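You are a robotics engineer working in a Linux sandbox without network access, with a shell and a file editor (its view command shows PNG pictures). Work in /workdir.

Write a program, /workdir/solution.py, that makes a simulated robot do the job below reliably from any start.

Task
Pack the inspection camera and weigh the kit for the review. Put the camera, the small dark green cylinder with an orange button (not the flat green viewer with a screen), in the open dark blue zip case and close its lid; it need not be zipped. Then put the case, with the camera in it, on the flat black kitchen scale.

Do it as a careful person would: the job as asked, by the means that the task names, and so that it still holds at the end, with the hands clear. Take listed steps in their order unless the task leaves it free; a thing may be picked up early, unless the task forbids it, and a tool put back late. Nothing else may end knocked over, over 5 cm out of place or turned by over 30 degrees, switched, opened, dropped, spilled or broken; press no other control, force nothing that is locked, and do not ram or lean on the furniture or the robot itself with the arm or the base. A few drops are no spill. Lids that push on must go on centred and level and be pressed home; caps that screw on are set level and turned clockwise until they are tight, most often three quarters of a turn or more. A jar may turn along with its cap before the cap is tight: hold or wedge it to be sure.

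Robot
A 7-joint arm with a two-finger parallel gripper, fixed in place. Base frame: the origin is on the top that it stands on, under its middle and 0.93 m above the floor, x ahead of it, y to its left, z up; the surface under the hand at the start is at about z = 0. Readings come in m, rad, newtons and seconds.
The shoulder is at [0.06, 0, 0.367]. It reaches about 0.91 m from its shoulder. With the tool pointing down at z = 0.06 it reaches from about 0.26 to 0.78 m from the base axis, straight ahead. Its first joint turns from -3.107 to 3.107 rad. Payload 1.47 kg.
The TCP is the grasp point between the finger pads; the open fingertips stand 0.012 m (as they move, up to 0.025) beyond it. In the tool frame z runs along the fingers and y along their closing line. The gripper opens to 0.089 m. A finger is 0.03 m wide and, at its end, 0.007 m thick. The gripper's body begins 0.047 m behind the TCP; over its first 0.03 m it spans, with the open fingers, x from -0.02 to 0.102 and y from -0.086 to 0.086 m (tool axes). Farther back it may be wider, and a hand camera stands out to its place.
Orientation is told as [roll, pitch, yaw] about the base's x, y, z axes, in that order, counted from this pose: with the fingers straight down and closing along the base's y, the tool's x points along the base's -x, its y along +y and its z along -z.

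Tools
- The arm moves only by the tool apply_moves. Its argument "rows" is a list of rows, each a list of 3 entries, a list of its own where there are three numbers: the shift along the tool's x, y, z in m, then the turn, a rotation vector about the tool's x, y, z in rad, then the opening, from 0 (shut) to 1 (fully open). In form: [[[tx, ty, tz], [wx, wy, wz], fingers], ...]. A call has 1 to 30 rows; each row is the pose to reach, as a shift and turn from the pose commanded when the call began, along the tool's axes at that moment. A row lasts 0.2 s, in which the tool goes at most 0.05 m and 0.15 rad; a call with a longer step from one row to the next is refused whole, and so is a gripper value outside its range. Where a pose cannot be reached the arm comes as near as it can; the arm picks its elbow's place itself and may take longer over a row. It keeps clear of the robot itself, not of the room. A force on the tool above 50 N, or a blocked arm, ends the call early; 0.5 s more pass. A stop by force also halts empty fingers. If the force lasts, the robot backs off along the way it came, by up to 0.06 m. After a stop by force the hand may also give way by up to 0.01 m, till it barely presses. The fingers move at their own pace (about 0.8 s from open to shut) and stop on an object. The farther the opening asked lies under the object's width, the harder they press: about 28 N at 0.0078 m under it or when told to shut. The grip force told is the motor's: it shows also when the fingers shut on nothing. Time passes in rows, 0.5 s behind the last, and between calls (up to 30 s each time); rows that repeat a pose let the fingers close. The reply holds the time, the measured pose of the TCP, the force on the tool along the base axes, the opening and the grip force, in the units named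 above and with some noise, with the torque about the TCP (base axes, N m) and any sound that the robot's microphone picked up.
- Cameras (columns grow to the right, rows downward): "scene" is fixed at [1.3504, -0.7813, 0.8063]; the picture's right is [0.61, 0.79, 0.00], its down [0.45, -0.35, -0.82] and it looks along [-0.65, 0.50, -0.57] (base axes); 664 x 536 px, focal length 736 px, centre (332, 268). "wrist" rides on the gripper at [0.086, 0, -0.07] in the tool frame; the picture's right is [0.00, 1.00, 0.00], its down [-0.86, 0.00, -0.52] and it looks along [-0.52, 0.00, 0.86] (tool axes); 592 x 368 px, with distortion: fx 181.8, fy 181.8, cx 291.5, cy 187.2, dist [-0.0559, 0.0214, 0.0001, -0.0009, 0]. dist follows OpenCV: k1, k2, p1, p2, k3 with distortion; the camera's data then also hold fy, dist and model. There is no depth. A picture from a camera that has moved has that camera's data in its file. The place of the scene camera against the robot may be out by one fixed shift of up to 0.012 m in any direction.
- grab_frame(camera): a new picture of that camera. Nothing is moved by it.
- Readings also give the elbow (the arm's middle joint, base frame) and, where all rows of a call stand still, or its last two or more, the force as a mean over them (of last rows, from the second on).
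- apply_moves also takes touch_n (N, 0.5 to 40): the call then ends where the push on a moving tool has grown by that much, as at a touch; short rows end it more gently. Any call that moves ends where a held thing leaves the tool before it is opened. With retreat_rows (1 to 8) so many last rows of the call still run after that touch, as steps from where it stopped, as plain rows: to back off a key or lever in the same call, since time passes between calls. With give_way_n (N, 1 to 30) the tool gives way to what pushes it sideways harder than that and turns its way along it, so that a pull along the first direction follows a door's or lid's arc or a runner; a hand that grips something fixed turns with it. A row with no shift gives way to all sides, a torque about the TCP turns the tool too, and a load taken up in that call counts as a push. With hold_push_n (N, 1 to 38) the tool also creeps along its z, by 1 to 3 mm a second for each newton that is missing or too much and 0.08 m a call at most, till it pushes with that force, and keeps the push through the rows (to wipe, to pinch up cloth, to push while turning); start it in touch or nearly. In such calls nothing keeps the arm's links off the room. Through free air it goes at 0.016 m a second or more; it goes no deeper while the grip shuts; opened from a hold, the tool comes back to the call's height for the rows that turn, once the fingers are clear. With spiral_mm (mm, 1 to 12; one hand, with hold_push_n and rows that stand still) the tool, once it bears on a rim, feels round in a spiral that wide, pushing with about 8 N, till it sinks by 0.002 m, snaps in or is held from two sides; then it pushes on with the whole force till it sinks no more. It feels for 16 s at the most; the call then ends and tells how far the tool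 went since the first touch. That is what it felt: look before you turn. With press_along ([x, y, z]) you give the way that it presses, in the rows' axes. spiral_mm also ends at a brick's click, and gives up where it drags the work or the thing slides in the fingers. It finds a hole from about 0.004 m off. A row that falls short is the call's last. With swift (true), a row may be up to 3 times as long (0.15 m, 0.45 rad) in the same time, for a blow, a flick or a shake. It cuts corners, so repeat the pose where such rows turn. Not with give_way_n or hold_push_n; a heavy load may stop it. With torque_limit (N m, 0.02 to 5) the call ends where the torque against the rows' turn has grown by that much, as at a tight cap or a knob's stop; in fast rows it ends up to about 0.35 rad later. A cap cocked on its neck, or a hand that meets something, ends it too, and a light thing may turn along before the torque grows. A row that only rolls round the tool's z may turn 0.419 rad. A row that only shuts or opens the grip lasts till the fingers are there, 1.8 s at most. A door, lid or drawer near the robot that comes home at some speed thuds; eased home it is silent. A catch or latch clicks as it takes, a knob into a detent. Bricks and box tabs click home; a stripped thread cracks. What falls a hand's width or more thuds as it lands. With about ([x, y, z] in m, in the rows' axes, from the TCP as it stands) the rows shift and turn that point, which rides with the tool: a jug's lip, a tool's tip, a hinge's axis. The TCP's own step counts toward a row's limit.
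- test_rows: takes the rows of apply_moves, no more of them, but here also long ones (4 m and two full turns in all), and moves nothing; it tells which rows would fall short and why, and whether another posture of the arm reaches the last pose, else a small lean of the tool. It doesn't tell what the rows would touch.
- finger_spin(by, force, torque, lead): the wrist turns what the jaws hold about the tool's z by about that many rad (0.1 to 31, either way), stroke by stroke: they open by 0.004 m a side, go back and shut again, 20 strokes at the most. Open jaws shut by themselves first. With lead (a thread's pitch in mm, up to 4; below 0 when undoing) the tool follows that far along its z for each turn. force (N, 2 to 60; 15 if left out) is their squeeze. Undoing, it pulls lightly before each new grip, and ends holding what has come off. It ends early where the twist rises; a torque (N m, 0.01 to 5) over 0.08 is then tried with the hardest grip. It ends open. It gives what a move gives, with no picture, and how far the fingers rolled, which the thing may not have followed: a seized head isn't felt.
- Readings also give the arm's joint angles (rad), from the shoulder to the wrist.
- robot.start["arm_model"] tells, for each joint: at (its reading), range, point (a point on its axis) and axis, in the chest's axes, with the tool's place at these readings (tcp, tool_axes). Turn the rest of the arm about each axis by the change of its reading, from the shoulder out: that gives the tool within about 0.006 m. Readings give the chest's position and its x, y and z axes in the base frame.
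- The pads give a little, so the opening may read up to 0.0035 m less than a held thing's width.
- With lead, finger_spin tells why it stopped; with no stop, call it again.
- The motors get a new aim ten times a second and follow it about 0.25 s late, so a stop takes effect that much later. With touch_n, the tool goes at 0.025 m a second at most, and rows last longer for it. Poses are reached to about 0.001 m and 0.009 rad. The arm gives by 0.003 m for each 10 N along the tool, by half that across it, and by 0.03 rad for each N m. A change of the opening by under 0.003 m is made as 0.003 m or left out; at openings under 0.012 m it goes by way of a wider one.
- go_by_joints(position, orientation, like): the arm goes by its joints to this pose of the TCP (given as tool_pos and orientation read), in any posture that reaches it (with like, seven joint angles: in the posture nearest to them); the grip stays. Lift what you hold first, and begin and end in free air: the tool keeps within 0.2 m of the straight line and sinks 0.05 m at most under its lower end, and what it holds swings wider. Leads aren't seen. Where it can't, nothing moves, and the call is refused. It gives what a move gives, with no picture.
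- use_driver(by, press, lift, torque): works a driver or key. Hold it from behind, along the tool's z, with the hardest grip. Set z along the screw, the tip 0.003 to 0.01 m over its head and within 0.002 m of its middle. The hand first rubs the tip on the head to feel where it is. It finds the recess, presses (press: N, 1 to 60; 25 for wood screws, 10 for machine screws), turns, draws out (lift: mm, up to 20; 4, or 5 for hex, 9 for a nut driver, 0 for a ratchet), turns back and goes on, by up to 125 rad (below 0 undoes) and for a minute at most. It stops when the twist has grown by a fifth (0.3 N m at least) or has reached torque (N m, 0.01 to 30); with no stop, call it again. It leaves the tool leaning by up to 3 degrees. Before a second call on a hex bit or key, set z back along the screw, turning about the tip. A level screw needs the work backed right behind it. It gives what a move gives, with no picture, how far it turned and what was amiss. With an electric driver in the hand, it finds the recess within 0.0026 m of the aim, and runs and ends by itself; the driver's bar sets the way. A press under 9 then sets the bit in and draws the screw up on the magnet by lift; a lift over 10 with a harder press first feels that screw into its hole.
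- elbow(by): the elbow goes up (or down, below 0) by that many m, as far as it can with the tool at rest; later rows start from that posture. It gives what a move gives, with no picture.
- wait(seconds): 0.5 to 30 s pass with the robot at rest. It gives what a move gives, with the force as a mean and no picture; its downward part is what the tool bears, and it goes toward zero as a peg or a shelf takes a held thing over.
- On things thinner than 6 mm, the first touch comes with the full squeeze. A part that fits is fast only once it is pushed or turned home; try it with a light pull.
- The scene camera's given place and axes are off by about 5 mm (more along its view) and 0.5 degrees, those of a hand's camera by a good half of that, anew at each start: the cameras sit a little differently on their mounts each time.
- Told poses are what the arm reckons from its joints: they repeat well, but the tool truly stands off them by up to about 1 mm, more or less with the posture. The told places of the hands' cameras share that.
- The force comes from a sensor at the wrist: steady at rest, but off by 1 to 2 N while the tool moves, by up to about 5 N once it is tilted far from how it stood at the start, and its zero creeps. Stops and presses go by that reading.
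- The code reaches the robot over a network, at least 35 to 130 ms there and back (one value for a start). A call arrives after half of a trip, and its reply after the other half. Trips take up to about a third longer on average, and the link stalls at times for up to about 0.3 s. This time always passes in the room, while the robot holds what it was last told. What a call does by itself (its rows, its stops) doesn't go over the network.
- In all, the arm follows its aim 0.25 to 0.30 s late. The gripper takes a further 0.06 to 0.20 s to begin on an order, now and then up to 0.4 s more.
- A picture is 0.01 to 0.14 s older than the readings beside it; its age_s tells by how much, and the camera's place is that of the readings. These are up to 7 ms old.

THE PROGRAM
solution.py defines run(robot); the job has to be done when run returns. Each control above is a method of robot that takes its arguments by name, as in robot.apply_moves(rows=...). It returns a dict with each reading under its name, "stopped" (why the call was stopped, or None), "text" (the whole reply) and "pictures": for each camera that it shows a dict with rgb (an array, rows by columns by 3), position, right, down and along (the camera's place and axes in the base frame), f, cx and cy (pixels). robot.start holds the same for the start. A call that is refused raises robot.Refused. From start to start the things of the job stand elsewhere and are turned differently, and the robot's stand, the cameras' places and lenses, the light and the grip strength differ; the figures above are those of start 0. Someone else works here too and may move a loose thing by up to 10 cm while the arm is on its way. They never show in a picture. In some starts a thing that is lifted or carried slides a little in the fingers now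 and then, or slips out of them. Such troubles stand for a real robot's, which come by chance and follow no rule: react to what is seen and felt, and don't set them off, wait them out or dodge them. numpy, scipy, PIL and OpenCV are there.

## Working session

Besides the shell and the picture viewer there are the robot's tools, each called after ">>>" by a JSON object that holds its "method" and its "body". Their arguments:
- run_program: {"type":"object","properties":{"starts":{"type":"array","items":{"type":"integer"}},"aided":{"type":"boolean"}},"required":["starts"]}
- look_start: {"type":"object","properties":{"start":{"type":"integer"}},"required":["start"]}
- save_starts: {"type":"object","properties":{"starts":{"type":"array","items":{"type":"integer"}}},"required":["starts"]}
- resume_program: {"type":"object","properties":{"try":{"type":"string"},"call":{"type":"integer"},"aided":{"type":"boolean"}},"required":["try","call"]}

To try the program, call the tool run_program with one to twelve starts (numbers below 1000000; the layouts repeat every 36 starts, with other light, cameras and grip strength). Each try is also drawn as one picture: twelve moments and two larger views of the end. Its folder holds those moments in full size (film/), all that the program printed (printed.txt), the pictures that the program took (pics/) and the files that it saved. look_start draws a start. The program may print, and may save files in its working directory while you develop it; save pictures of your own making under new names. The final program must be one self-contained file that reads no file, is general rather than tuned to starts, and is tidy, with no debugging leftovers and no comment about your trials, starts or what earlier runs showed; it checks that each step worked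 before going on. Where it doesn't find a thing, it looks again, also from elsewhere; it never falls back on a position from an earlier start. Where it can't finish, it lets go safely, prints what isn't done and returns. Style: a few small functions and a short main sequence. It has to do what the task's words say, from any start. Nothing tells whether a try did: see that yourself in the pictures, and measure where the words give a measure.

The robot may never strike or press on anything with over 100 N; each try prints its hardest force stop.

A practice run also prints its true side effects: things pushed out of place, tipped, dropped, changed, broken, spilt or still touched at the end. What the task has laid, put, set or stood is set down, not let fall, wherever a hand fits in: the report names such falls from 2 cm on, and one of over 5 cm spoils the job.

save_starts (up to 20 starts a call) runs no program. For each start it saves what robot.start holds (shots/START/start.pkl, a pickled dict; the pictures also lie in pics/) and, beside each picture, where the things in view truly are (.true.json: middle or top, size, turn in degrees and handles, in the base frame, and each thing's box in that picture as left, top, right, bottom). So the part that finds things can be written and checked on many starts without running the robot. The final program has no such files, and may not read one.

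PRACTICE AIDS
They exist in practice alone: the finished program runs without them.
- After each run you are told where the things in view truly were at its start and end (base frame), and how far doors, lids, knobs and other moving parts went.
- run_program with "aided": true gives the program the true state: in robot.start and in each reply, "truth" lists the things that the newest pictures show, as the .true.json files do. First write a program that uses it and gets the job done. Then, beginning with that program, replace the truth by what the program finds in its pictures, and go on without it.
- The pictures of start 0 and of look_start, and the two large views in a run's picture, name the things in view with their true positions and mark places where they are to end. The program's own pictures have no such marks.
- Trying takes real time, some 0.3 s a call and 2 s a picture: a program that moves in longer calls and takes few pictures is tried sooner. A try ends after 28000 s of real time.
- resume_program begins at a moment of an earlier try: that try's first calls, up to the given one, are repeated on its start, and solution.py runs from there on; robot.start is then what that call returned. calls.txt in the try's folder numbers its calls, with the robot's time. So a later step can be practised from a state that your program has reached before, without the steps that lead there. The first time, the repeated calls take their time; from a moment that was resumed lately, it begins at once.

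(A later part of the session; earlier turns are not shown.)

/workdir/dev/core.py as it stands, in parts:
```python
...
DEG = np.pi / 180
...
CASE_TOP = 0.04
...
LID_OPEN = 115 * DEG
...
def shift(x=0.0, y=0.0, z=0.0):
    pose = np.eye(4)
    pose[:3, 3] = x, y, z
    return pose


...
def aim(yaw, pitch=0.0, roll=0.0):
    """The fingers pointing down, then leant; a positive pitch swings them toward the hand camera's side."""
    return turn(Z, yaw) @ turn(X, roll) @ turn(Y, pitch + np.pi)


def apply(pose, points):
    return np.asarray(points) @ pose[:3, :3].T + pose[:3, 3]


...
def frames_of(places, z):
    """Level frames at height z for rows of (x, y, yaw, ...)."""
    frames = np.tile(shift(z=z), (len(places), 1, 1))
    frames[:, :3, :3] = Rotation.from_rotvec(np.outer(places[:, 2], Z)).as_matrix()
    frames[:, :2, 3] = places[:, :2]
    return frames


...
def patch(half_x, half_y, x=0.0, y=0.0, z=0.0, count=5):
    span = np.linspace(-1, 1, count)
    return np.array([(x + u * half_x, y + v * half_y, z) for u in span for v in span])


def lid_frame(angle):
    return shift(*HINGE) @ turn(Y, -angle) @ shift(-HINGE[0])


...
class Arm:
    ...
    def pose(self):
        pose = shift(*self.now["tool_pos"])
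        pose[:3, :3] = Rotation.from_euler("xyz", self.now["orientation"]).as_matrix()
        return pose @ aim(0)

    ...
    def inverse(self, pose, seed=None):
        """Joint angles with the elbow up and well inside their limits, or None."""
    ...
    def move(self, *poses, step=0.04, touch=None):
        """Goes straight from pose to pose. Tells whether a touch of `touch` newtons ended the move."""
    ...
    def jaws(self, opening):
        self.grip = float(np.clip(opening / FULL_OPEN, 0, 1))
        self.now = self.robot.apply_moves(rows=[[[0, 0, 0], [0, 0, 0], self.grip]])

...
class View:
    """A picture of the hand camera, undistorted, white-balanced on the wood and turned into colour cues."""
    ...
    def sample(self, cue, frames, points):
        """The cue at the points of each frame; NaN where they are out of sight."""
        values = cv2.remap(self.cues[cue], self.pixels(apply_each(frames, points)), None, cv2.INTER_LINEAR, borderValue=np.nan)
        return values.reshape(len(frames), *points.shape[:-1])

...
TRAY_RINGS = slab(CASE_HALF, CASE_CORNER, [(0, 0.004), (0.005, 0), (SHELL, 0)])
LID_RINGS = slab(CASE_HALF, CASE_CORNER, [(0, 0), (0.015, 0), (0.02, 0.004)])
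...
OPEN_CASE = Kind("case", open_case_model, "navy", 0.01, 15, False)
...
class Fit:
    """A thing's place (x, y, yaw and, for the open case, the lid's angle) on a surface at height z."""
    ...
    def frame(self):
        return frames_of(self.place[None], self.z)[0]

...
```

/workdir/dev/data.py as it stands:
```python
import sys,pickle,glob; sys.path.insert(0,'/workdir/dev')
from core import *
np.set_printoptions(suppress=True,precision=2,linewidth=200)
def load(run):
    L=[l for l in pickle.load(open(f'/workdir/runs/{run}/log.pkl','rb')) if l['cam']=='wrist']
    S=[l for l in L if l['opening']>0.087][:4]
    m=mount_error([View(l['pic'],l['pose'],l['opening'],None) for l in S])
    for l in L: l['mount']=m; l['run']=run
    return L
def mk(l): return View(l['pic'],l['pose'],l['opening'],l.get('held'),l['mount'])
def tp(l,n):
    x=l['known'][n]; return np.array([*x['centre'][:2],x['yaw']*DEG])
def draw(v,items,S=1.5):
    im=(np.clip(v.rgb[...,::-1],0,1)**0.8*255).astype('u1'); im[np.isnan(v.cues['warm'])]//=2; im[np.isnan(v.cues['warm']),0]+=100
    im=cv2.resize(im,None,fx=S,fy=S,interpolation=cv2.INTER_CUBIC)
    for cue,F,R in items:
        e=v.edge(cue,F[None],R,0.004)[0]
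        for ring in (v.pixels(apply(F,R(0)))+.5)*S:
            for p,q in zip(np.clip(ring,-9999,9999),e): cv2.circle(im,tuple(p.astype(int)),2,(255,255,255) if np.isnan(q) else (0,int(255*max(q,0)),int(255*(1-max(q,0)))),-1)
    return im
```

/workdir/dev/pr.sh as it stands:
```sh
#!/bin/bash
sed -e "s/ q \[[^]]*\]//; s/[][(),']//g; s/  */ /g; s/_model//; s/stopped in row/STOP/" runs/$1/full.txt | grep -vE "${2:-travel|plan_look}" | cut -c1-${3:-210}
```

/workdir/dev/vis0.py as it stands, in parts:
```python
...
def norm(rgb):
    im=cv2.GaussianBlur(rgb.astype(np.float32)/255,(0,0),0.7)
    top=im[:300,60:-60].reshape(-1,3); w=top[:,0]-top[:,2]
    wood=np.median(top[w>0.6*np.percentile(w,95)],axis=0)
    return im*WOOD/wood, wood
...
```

View /workdir/dev/a.png

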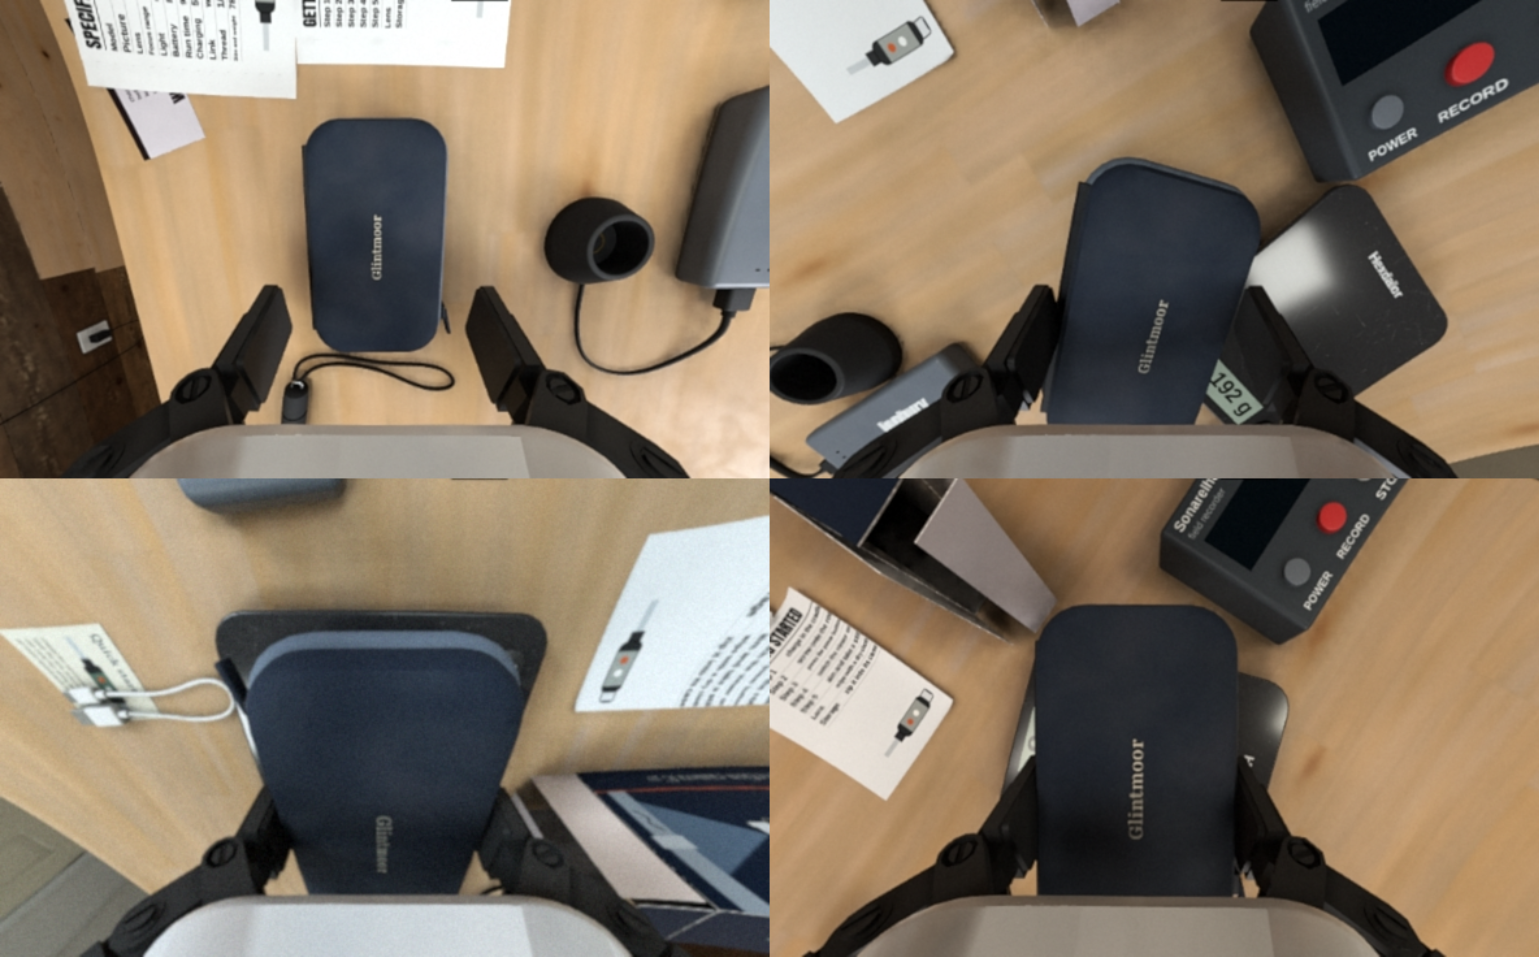

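```bash
cd /workdir; for d in runs/009* runs/010*; do echo -n "${d:5}: "; grep -E "weigh/(grip_case/take/jaws|move)" $d/full.txt | sed -E 's/.*F \[([^]]*)\] open ([0-9.]+).*/\2(\1)/' | tr '\n' ' '; echo; done
cp dev/core.py solution.py; cat >> solution.py <<'E'

def run(robot):
    arm=Arm(robot); arm.grip=0.0
    def show(cam='wrist'):
        out=robot.grab_frame(camera=cam)
        print(arm.now['time'],arm.now['tool_pos'],arm.now['opening'],arm.now.get('grasp_force'),arm.now['wrist_force'],[(x['name'][-4:],x['centre'],x.get('yaw'),x.get('now')) for x in out['truth'] if x['name'] in ('zip case','zip case lid')])
    show()
    for k in range(4):
        arm.move(shift(z=0.0125)@arm.pose,step=0.012); show()
    for k in range(5):
        arm.move(shift(x=-0.004,y=-0.04)@arm.pose,step=0.025); show()
E
```

```text
009_start72: 0.0831(-0.8, 0.7, 1.9) 0.0831(-0.3, 0.6, -1.7) 0.0831(-0.3, 0.9, -1.6) 
009_start73: 0.0832(1.3, 0.3, 1.6) 0.0832(0.0, 0.0, -1.3) 0.0832(-0.3, 0.1, -1.7) 
009_start74: 0.083(1.1, 0.7, 1.4) 0.083(0.2, 0.3, -1.0) 0.083(0.5, 0.3, -1.2) 
009_start75: 0.0829(-0.1, 0.0, 1.5) 0.0829(0.0, -0.1, 0.4) 0.0829(0.4, -0.7, -0.1) 
009_start76: 0.0828(-1.0, -0.2, 0.4) 0.0828(-0.4, -0.2, -0.8) 0.0828(-0.2, 0.4, -1.2) 
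009_start77: 0.0831(0.3, -0.2, 1.7) 0.0831(-0.4, 0.0, -1.7) 0.0828(0.2, 0.3, -1.4) 
010_start78: 0.0832(0.1, -0.1, 0.2) 0.0832(0.1, -0.1, -1.3) 0.0832(0.0, 0.2, -1.1) 0.0828(0.0, 0.1, 0.2) 0.0828(0.2, 0.5, -1.3) 0.0828(-0.1, 0.0, -1.0) 
010_start79: 0.0831(-0.1, -0.6, -0.1) 0.0831(-0.1, -0.5, -1.5) 0.0831(0.5, -1.3, -1.2) 
010_start80: 0.0832(0.2, 0.2, 0.2) 0.0832(0.1, 0.0, -1.7) 0.0829(0.2, 0.7, -1.1) 
010_start81: 
010_start82: 0.0831(-0.2, 0.2, 0.6) 0.0837(1.0, 0.2, 0.3) 0.0891(-0.7, 3.2, 2.5) 
010_start83: 0.0828(-0.2, 0.2, 0.7) 0.0828(-0.7, -0.5, -0.4) 0.0828(-0.7, 0.1, -0.7) 
010_start84: 0.0828(0.6, -0.3, 0.2) 0.0828(0.0, -0.4, -1.2) 0.0828(0.2, 0.0, -1.0) 
010_start85: 0.0827(-0.1, 0.5, 0.1) 0.0827(-0.4, 0.2, -1.2) 0.0827(-0.6, 0.3, -1.1) 
```

>>> {"method": "resume_program", "body": {"try": "010_start82", "call": 62, "aided": true}}

```text
start 82: the program ran to its end; ended at 126 s after 19 calls; force stops 0; side effects: case is still touched; case lid is still touched; picture: runs/011_start82/film.png
truly, at the start (base frame, m): inspection camera middle [0.395, 0.058, 0.013], turned -37.0 degrees; zip case middle [0.705, -0.064, 0.01], turned -137.0 degrees; zip case lid middle [0.758, -0.014, 0.052], turned to 115.5 degrees (shut 0.0, open 178.0); kitchen scale middle [0.662, -0.441, 0.009], turned -134.0 degrees; stick first section middle [0.583, 0.188, 0.01], slid to 0.0 (shut 0.0, open 0.218); telescopic stick middle [0.589, 0.181, 0.01], turned 147.0 degrees; stick tip section middle [0.565, 0.215, 0.01], slid to 0.0 (shut 0.0, open 0.218); camera light button middle [0.395, 0.058, 0.026], slid to -0.0 (shut 0.0, open 0.002); camera power button middle [0.382, 0.068, 0.026], slid to -0.0 (shut 0.0, open 0.002); wrist cord middle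 [0.625, 0.017, 0.002]; lid pocket cord middle [0.724, 0.017, 0.054]; lid pocket cord middle [0.733, 0.007, 0.054]; case zip middle [0.632, -0.057, 0.018], slid to 0.0 (shut 0.104, open 0.0); lid pocket cord middle [0.742, -0.002, 0.054]; lid pocket cord middle [0.753, -0.014, 0.054]; viewer power button middle [0.335, -0.041, 0.019], slid to -0.0 (shut 0.0, open 0.002)
truly, at the end (base frame, m): zip case middle [0.679, -0.269, 0.05], turned -136.0 degrees; zip case lid middle [0.677, -0.269, 0.075], turned to 2.6 degrees (shut 0.0, open 178.0); kitchen scale middle [0.662, -0.441, 0.009], turned -134.0 degrees; case zip middle [0.605, -0.263, 0.053], slid to 0.0 (shut 0.104, open 0.0); charging cradle middle [0.58, -0.177, 0.014], turned -45.0 degrees; user guide leaflet middle [0.802, -0.203, 0.001], its own corners [[0.716, -0.213, 0.0], [0.726, -0.224, 0.001], [0.83, -0.13, 0.001], [0.82, -0.119, 0.0]], 57% lying open; power bank middle [0.527, -0.272, 0.011], turned 135.0 degrees; camera box inner flap middle [0.826, -0.327, 0.047], turned to 93.0 degrees (shut 0.0, open 150.0); camera box dust flap middle [0.845, -0.34, 0.092], turned to 88.8 degrees (shut 0.0, open 140.0); kitchen scale tare button middle [0.579, -0.428, 0.019], slid to -0.0 (shut 0.0, open 0.002); camera box end flap middle [0.843, -0.365, 0.048], turned to 90.0 degrees (shut 0.0, open 160.0); white charging lead middle [0.565, -0.461, 0.019]; cradle lead middle [0.483, -0.146, 0.003]; camera box middle [0.913, -0.275, 0.047], turned -136.0 degrees; quick start card middle [0.516, -0.474, 0.0], turned -45.0 degrees; big white plug middle [0.53, -0.495, 0.004], turned -44.0 degrees
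truly, parts that move: zip case lid turns from 0 (shut) to 178 (open) degrees: 115.5 at the start, -0 to 115.5 on the way, 2.6 at the end; stick first section slides from 0 (shut) to 218 (open) mm: 0 at the start, 0 to 0 on the way, 0 at the end; stick tip section slides from 0 (shut) to 218 (open) mm: 0 at the start, 0 to 0 on the way, 0 at the end; camera light button slides from 0 (shut) to 2 (open) mm: -0 at the start, -0 to -0 on the way, -0 at the end; camera power button slides from 0 (shut) to 2 (open) mm: -0 at the start, -0 to -0 on the way, -0 at the end; case zip slides from 104 (shut) to 0 (open) mm: 0 at the start, 0 to 0 on the way, 0 at the end; viewer power button slides from 0 (shut) to 2 (open) mm: -0 at the start, -0 to -0 on the way, -0 at the end; viewer still button slides from 0 (shut) to 2 (open) mm: -0 at the start, -0 to -0 on the way, -0 at the end
115.4 [0.6953, -0.0644, 0.0244] 0.0831 27.8 [-0.2, 0.2, 0.6] [('case', [0.699, -0.069, 0.01], -137.0, None), (' lid', [0.699, -0.069, 0.033], None, -0.0)]
116.5 [0.6948, -0.0646, 0.0355] 0.0831 27.4 [0.2, 0.3, -1.0] [('case', [0.699, -0.069, 0.021], -137.0, None), (' lid', [0.699, -0.069, 0.045], None, -0.0)]
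117.7 [0.6957, -0.0646, 0.0483] 0.0831 27.9 [0.3, 0.2, -1.1] [('case', [0.699, -0.069, 0.033], -137.0, None), (' lid', [0.699, -0.069, 0.057], None, -0.0)]
118.9 [0.6956, -0.0644, 0.0617] 0.0831 0.9 [0.5, -0.7, -0.8] [('case', [0.701, -0.068, 0.033], -136.0, None), (' lid', [0.698, -0.068, 0.063], None, 8.6)]
120.0 [0.6956, -0.0646, 0.0738] 0.0831 28.3 [0.3, 0.0, -1.3] [('case', [0.7, -0.069, 0.049], -136.0, None), (' lid', [0.698, -0.068, 0.075], None, 2.6)]
121.2 [0.6915, -0.1039, 0.0733] 0.0831 27.8 [0.3, 0.2, -1.1] [('case', [0.695, -0.109, 0.049], -136.0, None), (' lid', [0.694, -0.108, 0.075], None, 2.6)]
122.4 [0.687, -0.1443, 0.0734] 0.0831 27.8 [0.4, 0.2, -1.1] [('case', [0.691, -0.149, 0.049], -136.0, None), (' lid', [0.69, -0.148, 0.075], None, 2.6)]
123.7 [0.6836, -0.1843, 0.0732] 0.0831 27.5 [0.2, 0.1, -1.2] [('case', [0.687, -0.188, 0.049], -136.0, None), (' lid', [0.686, -0.188, 0.075], None, 2.6)]
124.9 [0.6795, -0.2243, 0.0727] 0.0831 27.6 [0.1, 0.4, -0.9] [('case', [0.684, -0.229, 0.049], -136.0, None), (' lid', [0.682, -0.228, 0.074], None, 2.6)]
126.0 [0.6747, -0.2643, 0.0733] 0.0831 27.5 [0.5, -0.3, -1.3] [('case', [0.679, -0.269, 0.05], -136.0, None), (' lid', [0.677, -0.269, 0.075], None, 2.6)]
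```

```bash
cd /workdir; cp dev/core.py solution.py; cat >> solution.py <<'E'

def run(robot):
    arm=Arm(robot); arm.grip=1.0
    def show(cam='wrist'):
        out=robot.grab_frame(camera=cam); T={x['name']:x for x in out['truth']}
        p=arm.pose[:3,3]
        print(arm.now['time'],round(p[2],4),arm.now['opening'],arm.now.get('grasp_force'),[np.round((T[n]['centre']-p)*1000).tolist() for n in ('zip case','zip case lid') if n in T],T.get('zip case lid',{}).get('now'))
    print(arm.move(shift(z=-0.015)@arm.pose,step=0.002,touch=2.5),arm.now['tool_pos'],arm.now['wrist_force'])
    arm.move(shift(z=0.003)@arm.pose); arm.jaws(0); print(arm.now['wrist_force'])
    show()
    arm.move(shift(z=0.05)@arm.pose,step=0.012); show()
    for k in range(12):
        arm.move(shift(y=-0.1*(-1)**k)@arm.pose,step=0.02); show()
E
```

```text
(no output)
```

>>> {"method": "resume_program", "body": {"try": "010_start82", "call": 61, "aided": true}}

```text
start 82: the program ran to its end; ended at 146 s after 30 calls; force stops 0; side effects: case is still touched; case lid is still touched; case doesn't lie flat; picture: runs/012_start82/film.png
truly, at the start (base frame, m): inspection camera middle [0.395, 0.058, 0.013], turned -37.0 degrees; zip case middle [0.705, -0.064, 0.01], turned -137.0 degrees; zip case lid middle [0.758, -0.014, 0.052], turned to 115.5 degrees (shut 0.0, open 178.0); kitchen scale middle [0.662, -0.441, 0.009], turned -134.0 degrees; stick first section middle [0.583, 0.188, 0.01], slid to 0.0 (shut 0.0, open 0.218); telescopic stick middle [0.589, 0.181, 0.01], turned 147.0 degrees; stick tip section middle [0.565, 0.215, 0.01], slid to 0.0 (shut 0.0, open 0.218); camera light button middle [0.395, 0.058, 0.026], slid to -0.0 (shut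 0.0, open 0.002); camera power button middle [0.382, 0.068, 0.026], slid to -0.0 (shut 0.0, open 0.002); wrist cord middle [0.625, 0.017, 0.002]; lid pocket cord middle [0.724, 0.017, 0.054]; lid pocket cord middle [0.733, 0.007, 0.054]; case zip middle [0.632, -0.057, 0.018], slid to 0.0 (shut 0.104, open 0.0); lid pocket cord middle [0.742, -0.002, 0.054]; lid pocket cord middle [0.753, -0.014, 0.054]; viewer power button middle [0.335, -0.041, 0.019], slid to -0.0 (shut 0.0, open 0.002)
truly, at the end (base frame, m): zip case middle [0.704, -0.062, 0.025], turned -137.0 degrees; zip case lid middle [0.698, -0.067, 0.065], turned to 24.7 degrees (shut 0.0, open 178.0); kitchen scale middle [0.662, -0.441, 0.009], turned -134.0 degrees; wrist cord middle [0.625, 0.017, 0.002]; charging cradle middle [0.58, -0.177, 0.014], turned -45.0 degrees; user guide leaflet middle [0.8, -0.208, 0.001], its own corners [[0.716, -0.226, 0.0], [0.727, -0.236, 0.001], [0.821, -0.132, 0.001], [0.81, -0.123, 0.0]], 56% lying open; warranty card middle [0.89, -0.037, 0.0], turned -29.0 degrees; specification leaflet middle [0.893, -0.095, 0.001], its own corners [[0.807, -0.101, 0.0], [0.816, -0.112, 0.001], [0.924, -0.023, 0.001], [0.915, -0.012, 0.001]], 57% lying open; cradle lead middle [0.483, -0.146, 0.003]; telescopic stick middle [0.589, 0.181, 0.01], turned 147.0 degrees; power bank middle [0.527, -0.272, 0.011], turned 135.0 degrees; cradle plug middle [0.474, -0.219, 0.011], turned 135.0 degrees; camera box inner flap middle [0.826, -0.327, 0.047], turned to 93.0 degrees (shut 0.0, open 150.0); camera box middle [0.913, -0.275, 0.047], turned -136.0 degrees; camera box dust flap middle [0.845, -0.34, 0.092], turned to 88.8 degrees (shut 0.0, open 140.0); stick tip section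 middle [0.565, 0.215, 0.01], slid to 0.0 (shut 0.0, open 0.218)
truly, parts that move: zip case lid turns from 0 (shut) to 178 (open) degrees: 115.5 at the start, -0 to 115.5 on the way, 24.7 at the end; stick first section slides from 0 (shut) to 218 (open) mm: 0 at the start, 0 to 0 on the way, 0 at the end; stick tip section slides from 0 (shut) to 218 (open) mm: 0 at the start, 0 to 0 on the way, 0 at the end; camera light button slides from 0 (shut) to 2 (open) mm: -0 at the start, -0 to -0 on the way, -0 at the end; camera power button slides from 0 (shut) to 2 (open) mm: -0 at the start, -0 to -0 on the way, -0 at the end; case zip slides from 104 (shut) to 0 (open) mm: 0 at the start, 0 to 0 on the way, 0 at the end; viewer power button slides from 0 (shut) to 2 (open) mm: -0 at the start, -0 to -0 on the way, -0 at the end; viewer still button slides from 0 (shut) to 2 (open) mm: -0 at the start, -0 to -0 on the way, -0 at the end
True [0.6959, -0.065, 0.0171] [-0.2, -0.1, 0.5]
[0.6, 0.0, 0.1]
117.9 0.0204 0.0831 28.3 [[4.0, -5.0, -10.0], [4.0, -5.0, 13.0]] -0.0
119.8 0.0705 0.0831 27.5 [[4.0, -4.0, -21.0], [3.0, -4.0, 4.0]] 1.4
121.8 0.0696 0.0831 27.4 [[3.0, -3.0, -21.0], [3.0, -4.0, 4.0]] 1.4
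123.7 0.0703 0.0831 28.2 [[4.0, -3.0, -20.0], [3.0, -4.0, 4.0]] 1.4
125.6 0.0699 0.0831 27.0 [[4.0, -4.0, -21.0], [3.0, -4.0, 4.0]] 1.4
127.7 0.0697 0.0831 27.4 [[4.0, -4.0, -21.0], [3.0, -4.0, 4.0]] 1.4
129.8 0.0698 0.0828 27.9 [[6.0, -2.0, -36.0], [3.0, -4.0, -3.0]] 13.8
132.5 0.0701 0.0831 26.6 [[10.0, -0.0, -42.0], [4.0, -4.0, -2.0]] 23.3
135.0 0.0707 0.0828 26.8 [[8.0, 3.0, -46.0], [2.0, -3.0, -4.0]] 25.7
137.7 0.0697 0.0828 26.9 [[8.0, 3.0, -45.0], [2.0, -3.0, -4.0]] 24.9
139.6 0.0685 0.0828 26.8 [[8.0, 2.0, -45.0], [2.0, -3.0, -4.0]] 24.1
141.5 0.0701 0.0828 27.0 [[8.0, 3.0, -45.0], [2.0, -3.0, -4.0]] 25.2
143.4 0.0686 0.0828 26.9 [[8.0, 3.0, -45.0], [3.0, -3.0, -4.0]] 24.1
145.4 0.0693 0.0828 25.8 [[8.0, 3.0, -44.0], [2.0, -2.0, -4.0]] 24.7
```

```bash
cd /workdir; cp dev/core.py solution.py; cat >> solution.py <<'E'

def run(robot):
    import pickle
    arm=Arm(robot); arm.grip=1.0; LOG=[]
    def show(tag):
        out=robot.grab_frame(camera='wrist'); T={x['name']:x for x in out['truth']}
        p=arm.pose[:3,3]; d=np.round((T['zip case lid']['centre']-p)*1000)
        LOG.append(dict(tag=tag,pic=out['pictures']['wrist'],pose=arm.pose,opening=arm.now['opening'],truth=out['truth']))
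        print(f"{tag}{arm.now['time']}:{d[2]:.0f}/{T['zip case lid'].get('now')}",end=' '); return d[2]
    def grip():
        arm.move(shift(z=-0.02)@arm.pose,step=0.002,touch=2.5)
        arm.move(shift(z=0.003)@arm.pose); arm.jaws(0); z=show('\ngrip'); base=arm.pose
        arm.move(shift(z=0.04)@arm.pose,step=0.02); return z
    z=grip(); k=0
    for n in range(26):
        if show('')<z-4:
            arm.move(shift(z=-0.05)@arm.pose,step=0.004,touch=3.5); arm.jaws(1); show('down'); z=grip()
        else:
            arm.move(shift(y=-0.1*(-1)**k)@arm.pose,step=0.04); k+=1
    pickle.dump(LOG,open('log.pkl','wb'))
E
```

```text
(no output)
```

>>> {"method": "resume_program", "body": {"try": "010_start82", "call": 61, "aided": true}}

```text
start 82: the program ran to its end; ended at 195 s after 78 calls; force stops 0; side effects: case is still touched; case lid is still touched; picture: runs/013_start82/film.png
truly, at the start (base frame, m): inspection camera middle [0.395, 0.058, 0.013], turned -37.0 degrees; zip case middle [0.705, -0.064, 0.01], turned -137.0 degrees; zip case lid middle [0.758, -0.014, 0.052], turned to 115.5 degrees (shut 0.0, open 178.0); kitchen scale middle [0.662, -0.441, 0.009], turned -134.0 degrees; stick first section middle [0.583, 0.188, 0.01], slid to 0.0 (shut 0.0, open 0.218); telescopic stick middle [0.589, 0.181, 0.01], turned 147.0 degrees; stick tip section middle [0.565, 0.215, 0.01], slid to 0.0 (shut 0.0, open 0.218); camera light button middle [0.395, 0.058, 0.026], slid to -0.0 (shut 0.0, open 0.002); camera power button middle [0.382, 0.068, 0.026], slid to -0.0 (shut 0.0, open 0.002); wrist cord middle [0.625, 0.017, 0.002]; lid pocket cord middle [0.724, 0.017, 0.054]; lid pocket cord middle [0.733,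 0.007, 0.054]; case zip middle [0.632, -0.057, 0.018], slid to 0.0 (shut 0.104, open 0.0); lid pocket cord middle [0.742, -0.002, 0.054]; lid pocket cord middle [0.753, -0.014, 0.054]; viewer power button middle [0.335, -0.041, 0.019], slid to -0.0 (shut 0.0, open 0.002)
truly, at the end (base frame, m): zip case middle [0.702, -0.169, 0.045], turned -137.0 degrees; zip case lid middle [0.702, -0.168, 0.069], turned to 0.5 degrees (shut 0.0, open 178.0); kitchen scale middle [0.662, -0.441, 0.009], turned -134.0 degrees; case zip middle [0.629, -0.162, 0.052], slid to 0.0 (shut 0.104, open 0.0); charging cradle middle [0.58, -0.177, 0.014], turned -45.0 degrees; user guide leaflet middle [0.802, -0.204, 0.001], its own corners [[0.716, -0.214, 0.0], [0.726, -0.225, 0.001], [0.83, -0.13, 0.001], [0.82, -0.12, 0.0]], 57% lying open; wrist cord middle [0.625, 0.017, 0.002]; power bank middle [0.527, -0.272, 0.011], turned 135.0 degrees; camera box inner flap middle [0.826, -0.327, 0.047], turned to 93.0 degrees (shut 0.0, open 150.0); specification leaflet middle [0.893, -0.095, 0.001], its own corners [[0.807, -0.101, 0.0], [0.816, -0.113, 0.001], [0.924, -0.023, 0.001], [0.915, -0.012, 0.001]], 57% lying open; cradle lead middle [0.483, -0.146, 0.003]; camera box dust flap middle [0.845, -0.34, 0.092], turned to 88.8 degrees (shut 0.0, open 140.0); cradle plug middle [0.474, -0.219, 0.011], turned 135.0 degrees; warranty card middle [0.89, -0.037, 0.0], turned -29.0 degrees; camera box middle [0.913, -0.275, 0.047], turned -136.0 degrees; camera box end flap middle [0.843, -0.365, 0.048], turned to 90.0 degrees (shut 0.0, open 160.0)
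truly, parts that move: zip case lid turns from 0 (shut) to 178 (open) degrees: 115.5 at the start, -0 to 115.5 on the way, 0.5 at the end; stick first section slides from 0 (shut) to 218 (open) mm: 0 at the start, 0 to 0 on the way, 0 at the end; stick tip section slides from 0 (shut) to 218 (open) mm: 0 at the start, 0 to 0 on the way, 0 at the end; camera light button slides from 0 (shut) to 2 (open) mm: -0 at the start, -0 to -0 on the way, -0 at the end; camera power button slides from 0 (shut) to 2 (open) mm: -0 at the start, -0 to -0 on the way, -0 at the end; case zip slides from 104 (shut) to 0 (open) mm: 0 at the start, 0 to 0 on the way, 0 at the end; viewer power button slides from 0 (shut) to 2 (open) mm: -0 at the start, -0 to -0 on the way, -0 at the end; camera box inner flap turns from 0 (shut) to 150 (open) degrees: 93 at the start, 93 to 93 on the way, 93 at the end

grip118.0:13/-0.0 119.3:14/-0.0 121.5:12/-0.0 123.6:12/-0.0 125.7:13/-0.0 127.9:7/0.0 down132.4:6/-0.0 
grip137.4:13/0.0 138.9:14/0.0 140.9:10/0.0 142.3:11/0.0 143.8:11/0.0 145.9:10/0.0 148.0:7/0.1 down151.9:4/0.1 
grip157.3:14/0.1 159.5:-5/14.3 down162.6:-5/0.3 
grip168.2:12/0.4 169.8:11/0.4 171.2:11/0.4 173.3:11/0.4 175.4:11/0.4 177.5:11/0.4 179.7:11/0.4 181.8:12/0.4 183.9:12/0.4 186.2:12/0.4 187.6:11/0.4 189.1:11/0.4 190.4:11/0.4 191.9:12/0.4 193.2:11/0.3
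```

```bash
cd /workdir/dev; cat > t11.py <<'E'
from data import *
import os,json
for d in sorted(glob.glob('../runs/009*')+glob.glob('../runs/010*')+glob.glob('../runs/008*')):
    L=pickle.load(open(d+'/log.pkl','rb')); o=[]
    for l in L:
        if l['held'] is None: continue
        T={x['name']:x for x in l['truth']}; n='zip case lid' if 'weigh' in l['tag'] else 'inspection camera'
        if n in T: o.append(f"{n[:3]} {np.round(apply(np.linalg.inv(l['pose']),T[n]['centre'])*1000)} exp {np.round(l['held'].mean(0)*1000)}")
    print(d[8:],*o)
R=[]
for k in range(36):
    for f in glob.glob(f'../shots/{k}/**/*scene.true.json',recursive=True):
        T=json.load(open(f)); T=T if isinstance(T,list) else T.get('things',T)
        T={x['name']:x for x in T}; s=T['kitchen scale']; c=T['zip case']
        R.append((round(np.hypot(*s['centre'][:2]),3),k,round(s['yaw']),round(np.hypot(*c['centre'][:2]),3),round(c['yaw'])))
print(sorted(R)[::-1][:12])
class Rb: start=pickle.load(open('../shots/0/start.pkl','rb'))
arm=Arm(Rb); print(arm.limits.T, arm.points, arm.home)
import time
for pitch in (0,10,20,30,40):
    for r in np.arange(0.7,1.0,0.005):
        q=arm.inverse(shift(r,0,0.04)@aim(np.pi,pitch*DEG))
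        if q is None: break
        last=q
    t=time.time(); arm.inverse(shift(r+0.02,0,0.04)@aim(np.pi,pitch*DEG)); p=shift(r-.005,0,0.04)@aim(np.pi,pitch*DEG)
    print(pitch,round(r-.005,3),last,round(time.time()-t,3))
E
python3 t11.py
```

```text
008_start42 ins [ 9. -0. 20.] exp [-0.  0. 18.] zip [ -3.   0. -13.] exp [-1.  0.  0.]
008_start46 ins [11.  0. 23.] exp [-0.  0. 18.] zip [11. -1. -2.] exp [4. 0. 9.]
009_start72 ins [-4. -0. 21.] exp [ 0. -0. 17.] zip [ 8.  0. -5.] exp [ 3. -0.  6.]
009_start73 ins [-4.  1. 17.] exp [ 0.  0. 18.] zip [10.  1. -5.] exp [ 3. -1.  6.]
009_start74 ins [-6.  0. 16.] exp [-0. -0. 18.] zip [ -4.  -0. -13.] exp [ 0.  1. -0.]
009_start75 ins [-3. -0. 16.] exp [-0.  1. 18.] zip [12. -0. -3.] exp [5. 0. 9.]
009_start76 ins [-3. -0. 16.] exp [-0.  1. 17.] zip [10.  0. -8.] exp [6. 1. 4.]
009_start77 ins [-4. -0. 19.] exp [ 0. -0. 18.] zip [ 5. -0. -0.] exp [ 3. -1.  6.]
010_start78 ins [11.  0. 19.] exp [-2.  1. 18.] zip [ -2.  -1. -13.] exp [1. 0. 0.] zip [ -3.   0. -14.] exp [-0.  0. -1.]
010_start79 ins [-5.  0. 19.] exp [-1. -1. 18.] zip [ 8.  1. -7.] exp [ 4. -0.  6.]
010_start80 ins [-4. -1. 17.] exp [-0. -1. 18.] zip [11.  1. -2.] exp [ 4. -1.  9.]
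010_start81 ins [-3.  0. 17.] exp [-0.  1. 17.]
010_start82 ins [11. -1. 25.] exp [-3.  0. 18.] zip [-9.  1.  6.] exp [ 3. -0.  6.]
010_start83 ins [-2. -1. 17.] exp [-1.  1. 18.] zip [ 8. -0. -6.] exp [ 3. -0.  6.]
010_start84 ins [-2. -1. 18.] exp [-1.  0. 18.] zip [ 9.  0. -8.] exp [4. 1. 5.]
010_start85 ins [11. -0. 18.] exp [-0. -0. 18.] zip [ -3.   0. -13.] exp [-0. -0.  0.]
[(np.float64(0.838), 9, -136, np.float64(0.773), -40), (np.float64(0.824), 29, -138, np.float64(0.684), 53), (np.float64(0.821), 14, 54, np.float64(0.773), -40), (np.float64(0.819), 35, 126, np.float64(0.773), -40), (np.float64(0.808), 11, -176, np.float64(0.773), -40), (np.float64(0.808), 7, -24, np.float64(0.773), -40), (np.float64(0.799), 5, -103, np.float64(0.773), -40), (np.float64(0.799), 4, -162, np.float64(0.773), -40), (np.float64(0.795), 10, -134, np.float64(0.708), -137), (np.float64(0.791), 27, 51, np.float64(0.773), -40), (np.float64(0.79), 23, -38, np.float64(0.773), -40), (np.float64(0.788), 17, 40, np.float64(0.683), 53)]
[[-3.05 -2.02 -3.05 -0.05 -3.05 -1.66 -3.05]
 [ 3.05  2.06  3.05  3.16  3.05  3.11  3.05]] [[ 0.06  0.    0.37]
 [ 0.06  0.    0.37]
 [ 0.04 -0.    0.66]
 [ 0.09 -0.03  0.66]
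 [ 0.37 -0.2   0.55]
 [ 0.37 -0.2   0.55]
 [ 0.43 -0.24  0.45]] [[-1.   -0.    0.    0.43]
 [-0.    1.    0.   -0.24]
 [-0.    0.   -1.    0.3 ]
 [ 0.    0.    0.    1.  ]]
0 0.77 [ 0.    1.33 -0.    0.75  0.    1.06  0.  ] 0.008
10 0.81 [ 0.    1.36 -0.    0.74  0.    0.86  0.  ] 0.008
20 0.845 [ 0.    1.41 -0.    0.72  0.    0.66 -0.  ] 0.008
30 0.87 [ 0.    1.44  0.    0.76  0.    0.42 -0.  ] 0.008
40 0.89 [ 0.    1.52  0.    0.72  0.    0.21 -0.  ] 0.008
```

```bash
cd /workdir/dev; cat > t12.py <<'E'
from data import *
import time
def marks(view, frames):
    red=view.rgb[...,0]
    view.cues['marks']=np.log(red+0.05)-np.log(cv2.GaussianBlur(red,(0,0),3)+0.05)
    view.cues['marks'][310:]=0
    v=np.nan_to_num(view.sample('marks',frames,patch(0.01,0.03,z=CASE_TOP,count=45)))
    return v/np.linalg.norm(v,axis=1,keepdims=True)
def sag(first,later,case):
    moves=np.array(list(itertools.product(np.arange(-4,5)*0.001,[0],np.arange(-24,9)*0.001)))
    a=marks(first,(first.pose@case)[None])[0]
    b=marks(later,np.array([later.pose@case@shift(*m) for m in moves]))
    c=b@a; k=np.argmax(c); near=np.abs(moves[:,2])<=0.004
    return moves[k]*1000,c[k],c[near].max(),c[~near].max()
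if __name__=='__main__':
  L=pickle.load(open('../runs/013_start82/log.pkl','rb')); m=load('010_start82')[0]['mount']; ims=[]
  for l in L:
    v=View(l['pic'],l['pose'],l['opening'],None,m); T={x['name']:x for x in l['truth']}; z=T['zip case lid']['centre'][2]-l['pose'][2,3]
    if 'grip' in l['tag']:
        first=v; c=T['zip case']; case=np.linalg.inv(l['pose'])@frames_of(np.array([[*c['centre'][:2],c['yaw']*DEG]]),0)[0]; z0=z
    t=time.time(); r=sag(first,v,case); print(l['tag'].strip(),round((z-z0)*1000),r[0],np.round(r[1:],2),round(time.time()-t,2),end=' | ')
    if len(ims)<1 or abs(z-z0)>0.005: ims.append(l['pic']['rgb'][60:330,170:420,::-1])
  cv2.imwrite('a.png',np.hstack(ims[:6]))
E
python3 t12.py
```

```text
grip 0 [0. 0. 0.] [1.   1.   0.47] 0.08 |  1 [0. 0. 0.] [0.92 0.92 0.49] 0.05 |  0 [-1.  0.  0.] [0.92 0.92 0.45] 0.05 |  0 [ 0.  0. -1.] [0.9  0.9  0.45] 0.04 |  0 [0. 0. 0.] [0.96 0.96 0.48] 0.04 |  -6 [ 0.  0. -5.] [0.88 0.67 0.88] 0.05 | down -7 [ 2.  0. -8.] [0.82 0.55 0.82] 0.04 | grip 0 [0. 0. 0.] [1.   1.   0.48] 0.04 |  1 [0. 0. 0.] [0.97 0.97 0.47] 0.04 |  -3 [ 0.  0. -3.] [0.94 0.94 0.5 ] 0.04 |  -3 [-1.  0. -2.] [0.86 0.86 0.48] 0.05 |  -2 [ 0.  0. -3.] [0.92 0.92 0.5 ] 0.04 |  -3 [ 0.  0. -3.] [0.94 0.94 0.49] 0.04 |  -6 [ 0.  0. -5.] [0.71 0.68 0.71] 0.04 | down -9 [  0.   0. -10.] [0.93 0.49 0.93] 0.04 | grip 0 [0. 0. 0.] [1.   1.   0.51] 0.04 |  -19 [  0.   0. -20.] [0.89 0.46 0.89] 0.04 | down -19 [ -1.   0. -20.] [0.86 0.5  0.86] 0.04 | grip 0 [0. 0. 0.] [1.   1.   0.49] 0.04 |  0 [ 0.  0. -1.] [0.97 0.97 0.49] 0.05 |  0 [-1.  0.  1.] [0.76 0.76 0.46] 0.04 |  0 [0. 0. 0.] [0.92 0.92 0.47] 0.04 |  -1 [ 0.  0. -1.] [0.89 0.89 0.48] 0.05 |  0 [0. 0. 0.] [0.96 0.96 0.47] 0.04 |  0 [0. 0. 0.] [0.88 0.88 0.48] 0.04 |  0 [0. 0. 0.] [0.92 0.92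 0.48] 0.04 |  0 [0. 0. 0.] [0.92 0.92 0.49] 0.05 |  0 [0. 0. 0.] [0.95 0.95 0.48] 0.05 |  -1 [-3.  0.  3.] [0.66 0.66 0.57] 0.05 |  -1 [ 0.  0. -1.] [0.88 0.88 0.48] 0.05 |  0 [-1.  0.  2.] [0.77 0.77 0.46] 0.04 |  0 [-1.  0.  0.] [0.9  0.9  0.49] 0.05 |  -1 [-3.  0.  3.] [0.76 0.76 0.57] 0.05 | 
```

View /workdir/dev/a.png

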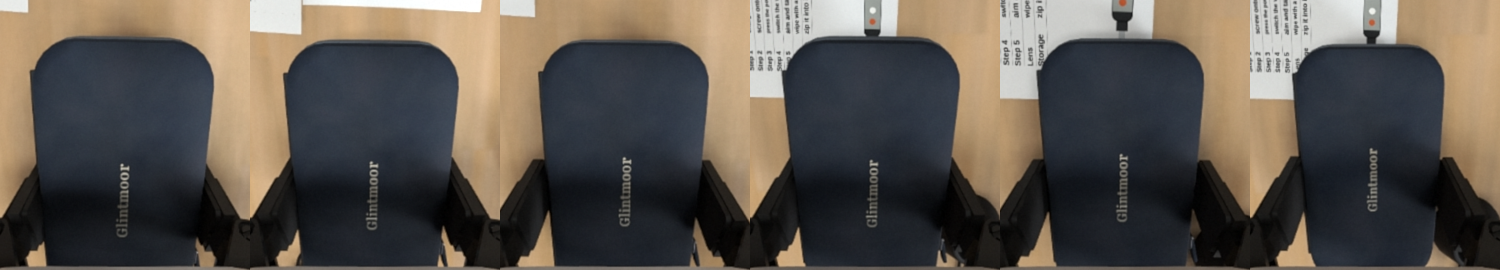

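```bash
cd /workdir/dev; bash -c 'cd ..; for s in 79 83 80; do bash dev/pr.sh 010_start$s | grep -E -B1 "FIT open" | grep -v "^--" | cut -c1-90; done' | paste - - | sed -E 's/camera [0-9. -]+.*\t/ /' | cut -c1-150; cat > t13.py <<'E'
from data import *
out=[]
for run,k in (('010_start79',6),('010_start79',7),('010_start79',8),('010_start80',6)):
    l=load(run)[k]; v=mk(l); p=np.r_[tp(l,'zip case'),LID_OPEN]; f=Fit([v],OPEN_CASE,p,0,0.008,False); print(l['tag'],f.contrast,f.seen,(f.place-p)*1000)
    out.append(draw(v,[('not navy',f.frame,TRAY_RINGS),('not navy',f.frame@lid_frame(LID_OPEN),LID_RINGS)],1.3))
cv2.imwrite('a.png',np.vstack([np.hstack(out[:2]),np.hstack(out[2:])]))
E
python3 t13.py
```

```text
 PIC 6 pack/approach   FIT open_case 0.773 -0.0643 320.5 114.7 z0.0 c=0.90 col=0.97 seen=0.43
 PIC 7 pack   FIT open_case 0.772 -0.0646 320. 114.7 z0.0 c=0.90 col=0.84 seen=0.46
 PIC 8 close_lid/approach   FIT open_case 0.7707 -0.0673 320.9 114.7 z0.0 c=0.66 col=0.71 seen=0.47
 PIC 12 pack/approach   FIT open_case 0.7718 -0.0648 320.3 114.7 z0.0 c=0.90 col=0.96 seen=0.39
 PIC 13 pack   FIT open_case 0.7718 -0.0671 319.9 114.7 z0.0 c=0.90 col=0.86 seen=0.47
 PIC 14 close_lid/approach   FIT open_case 0.7705 -0.0688 320.9 114.7 z0.0 c=0.67 col=0.77 seen=0.56
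 PIC 6 pack/approach   FIT open_case 0.7374 -0.0321 320.2 115.1 z0.0 c=0.90 col=0.91 seen=0.47
 PIC 7 pack   FIT open_case 0.7379 -0.0334 320.2 115.1 z0.0 c=0.90 col=0.79 seen=0.49
 PIC 8 close_lid/approach   FIT open_case 0.7357 -0.0349 320.4 115.1 z0.0 c=0.74 col=0.47 seen=0.51
pack/approach 0.8991601010586353 0.4270833333333333 [3.  3.5 7.5 0. ]
pack 0.8976360321044922 0.4583333333333333 [ 2.    3.25 -0.    0.  ]
close_lid/approach 0.6736084433162913 0.46875 [ 1.   0.5 15.   0. ]
pack/approach 0.902982749190985 0.46875 [3.5  1.   3.75 0.  ]
```

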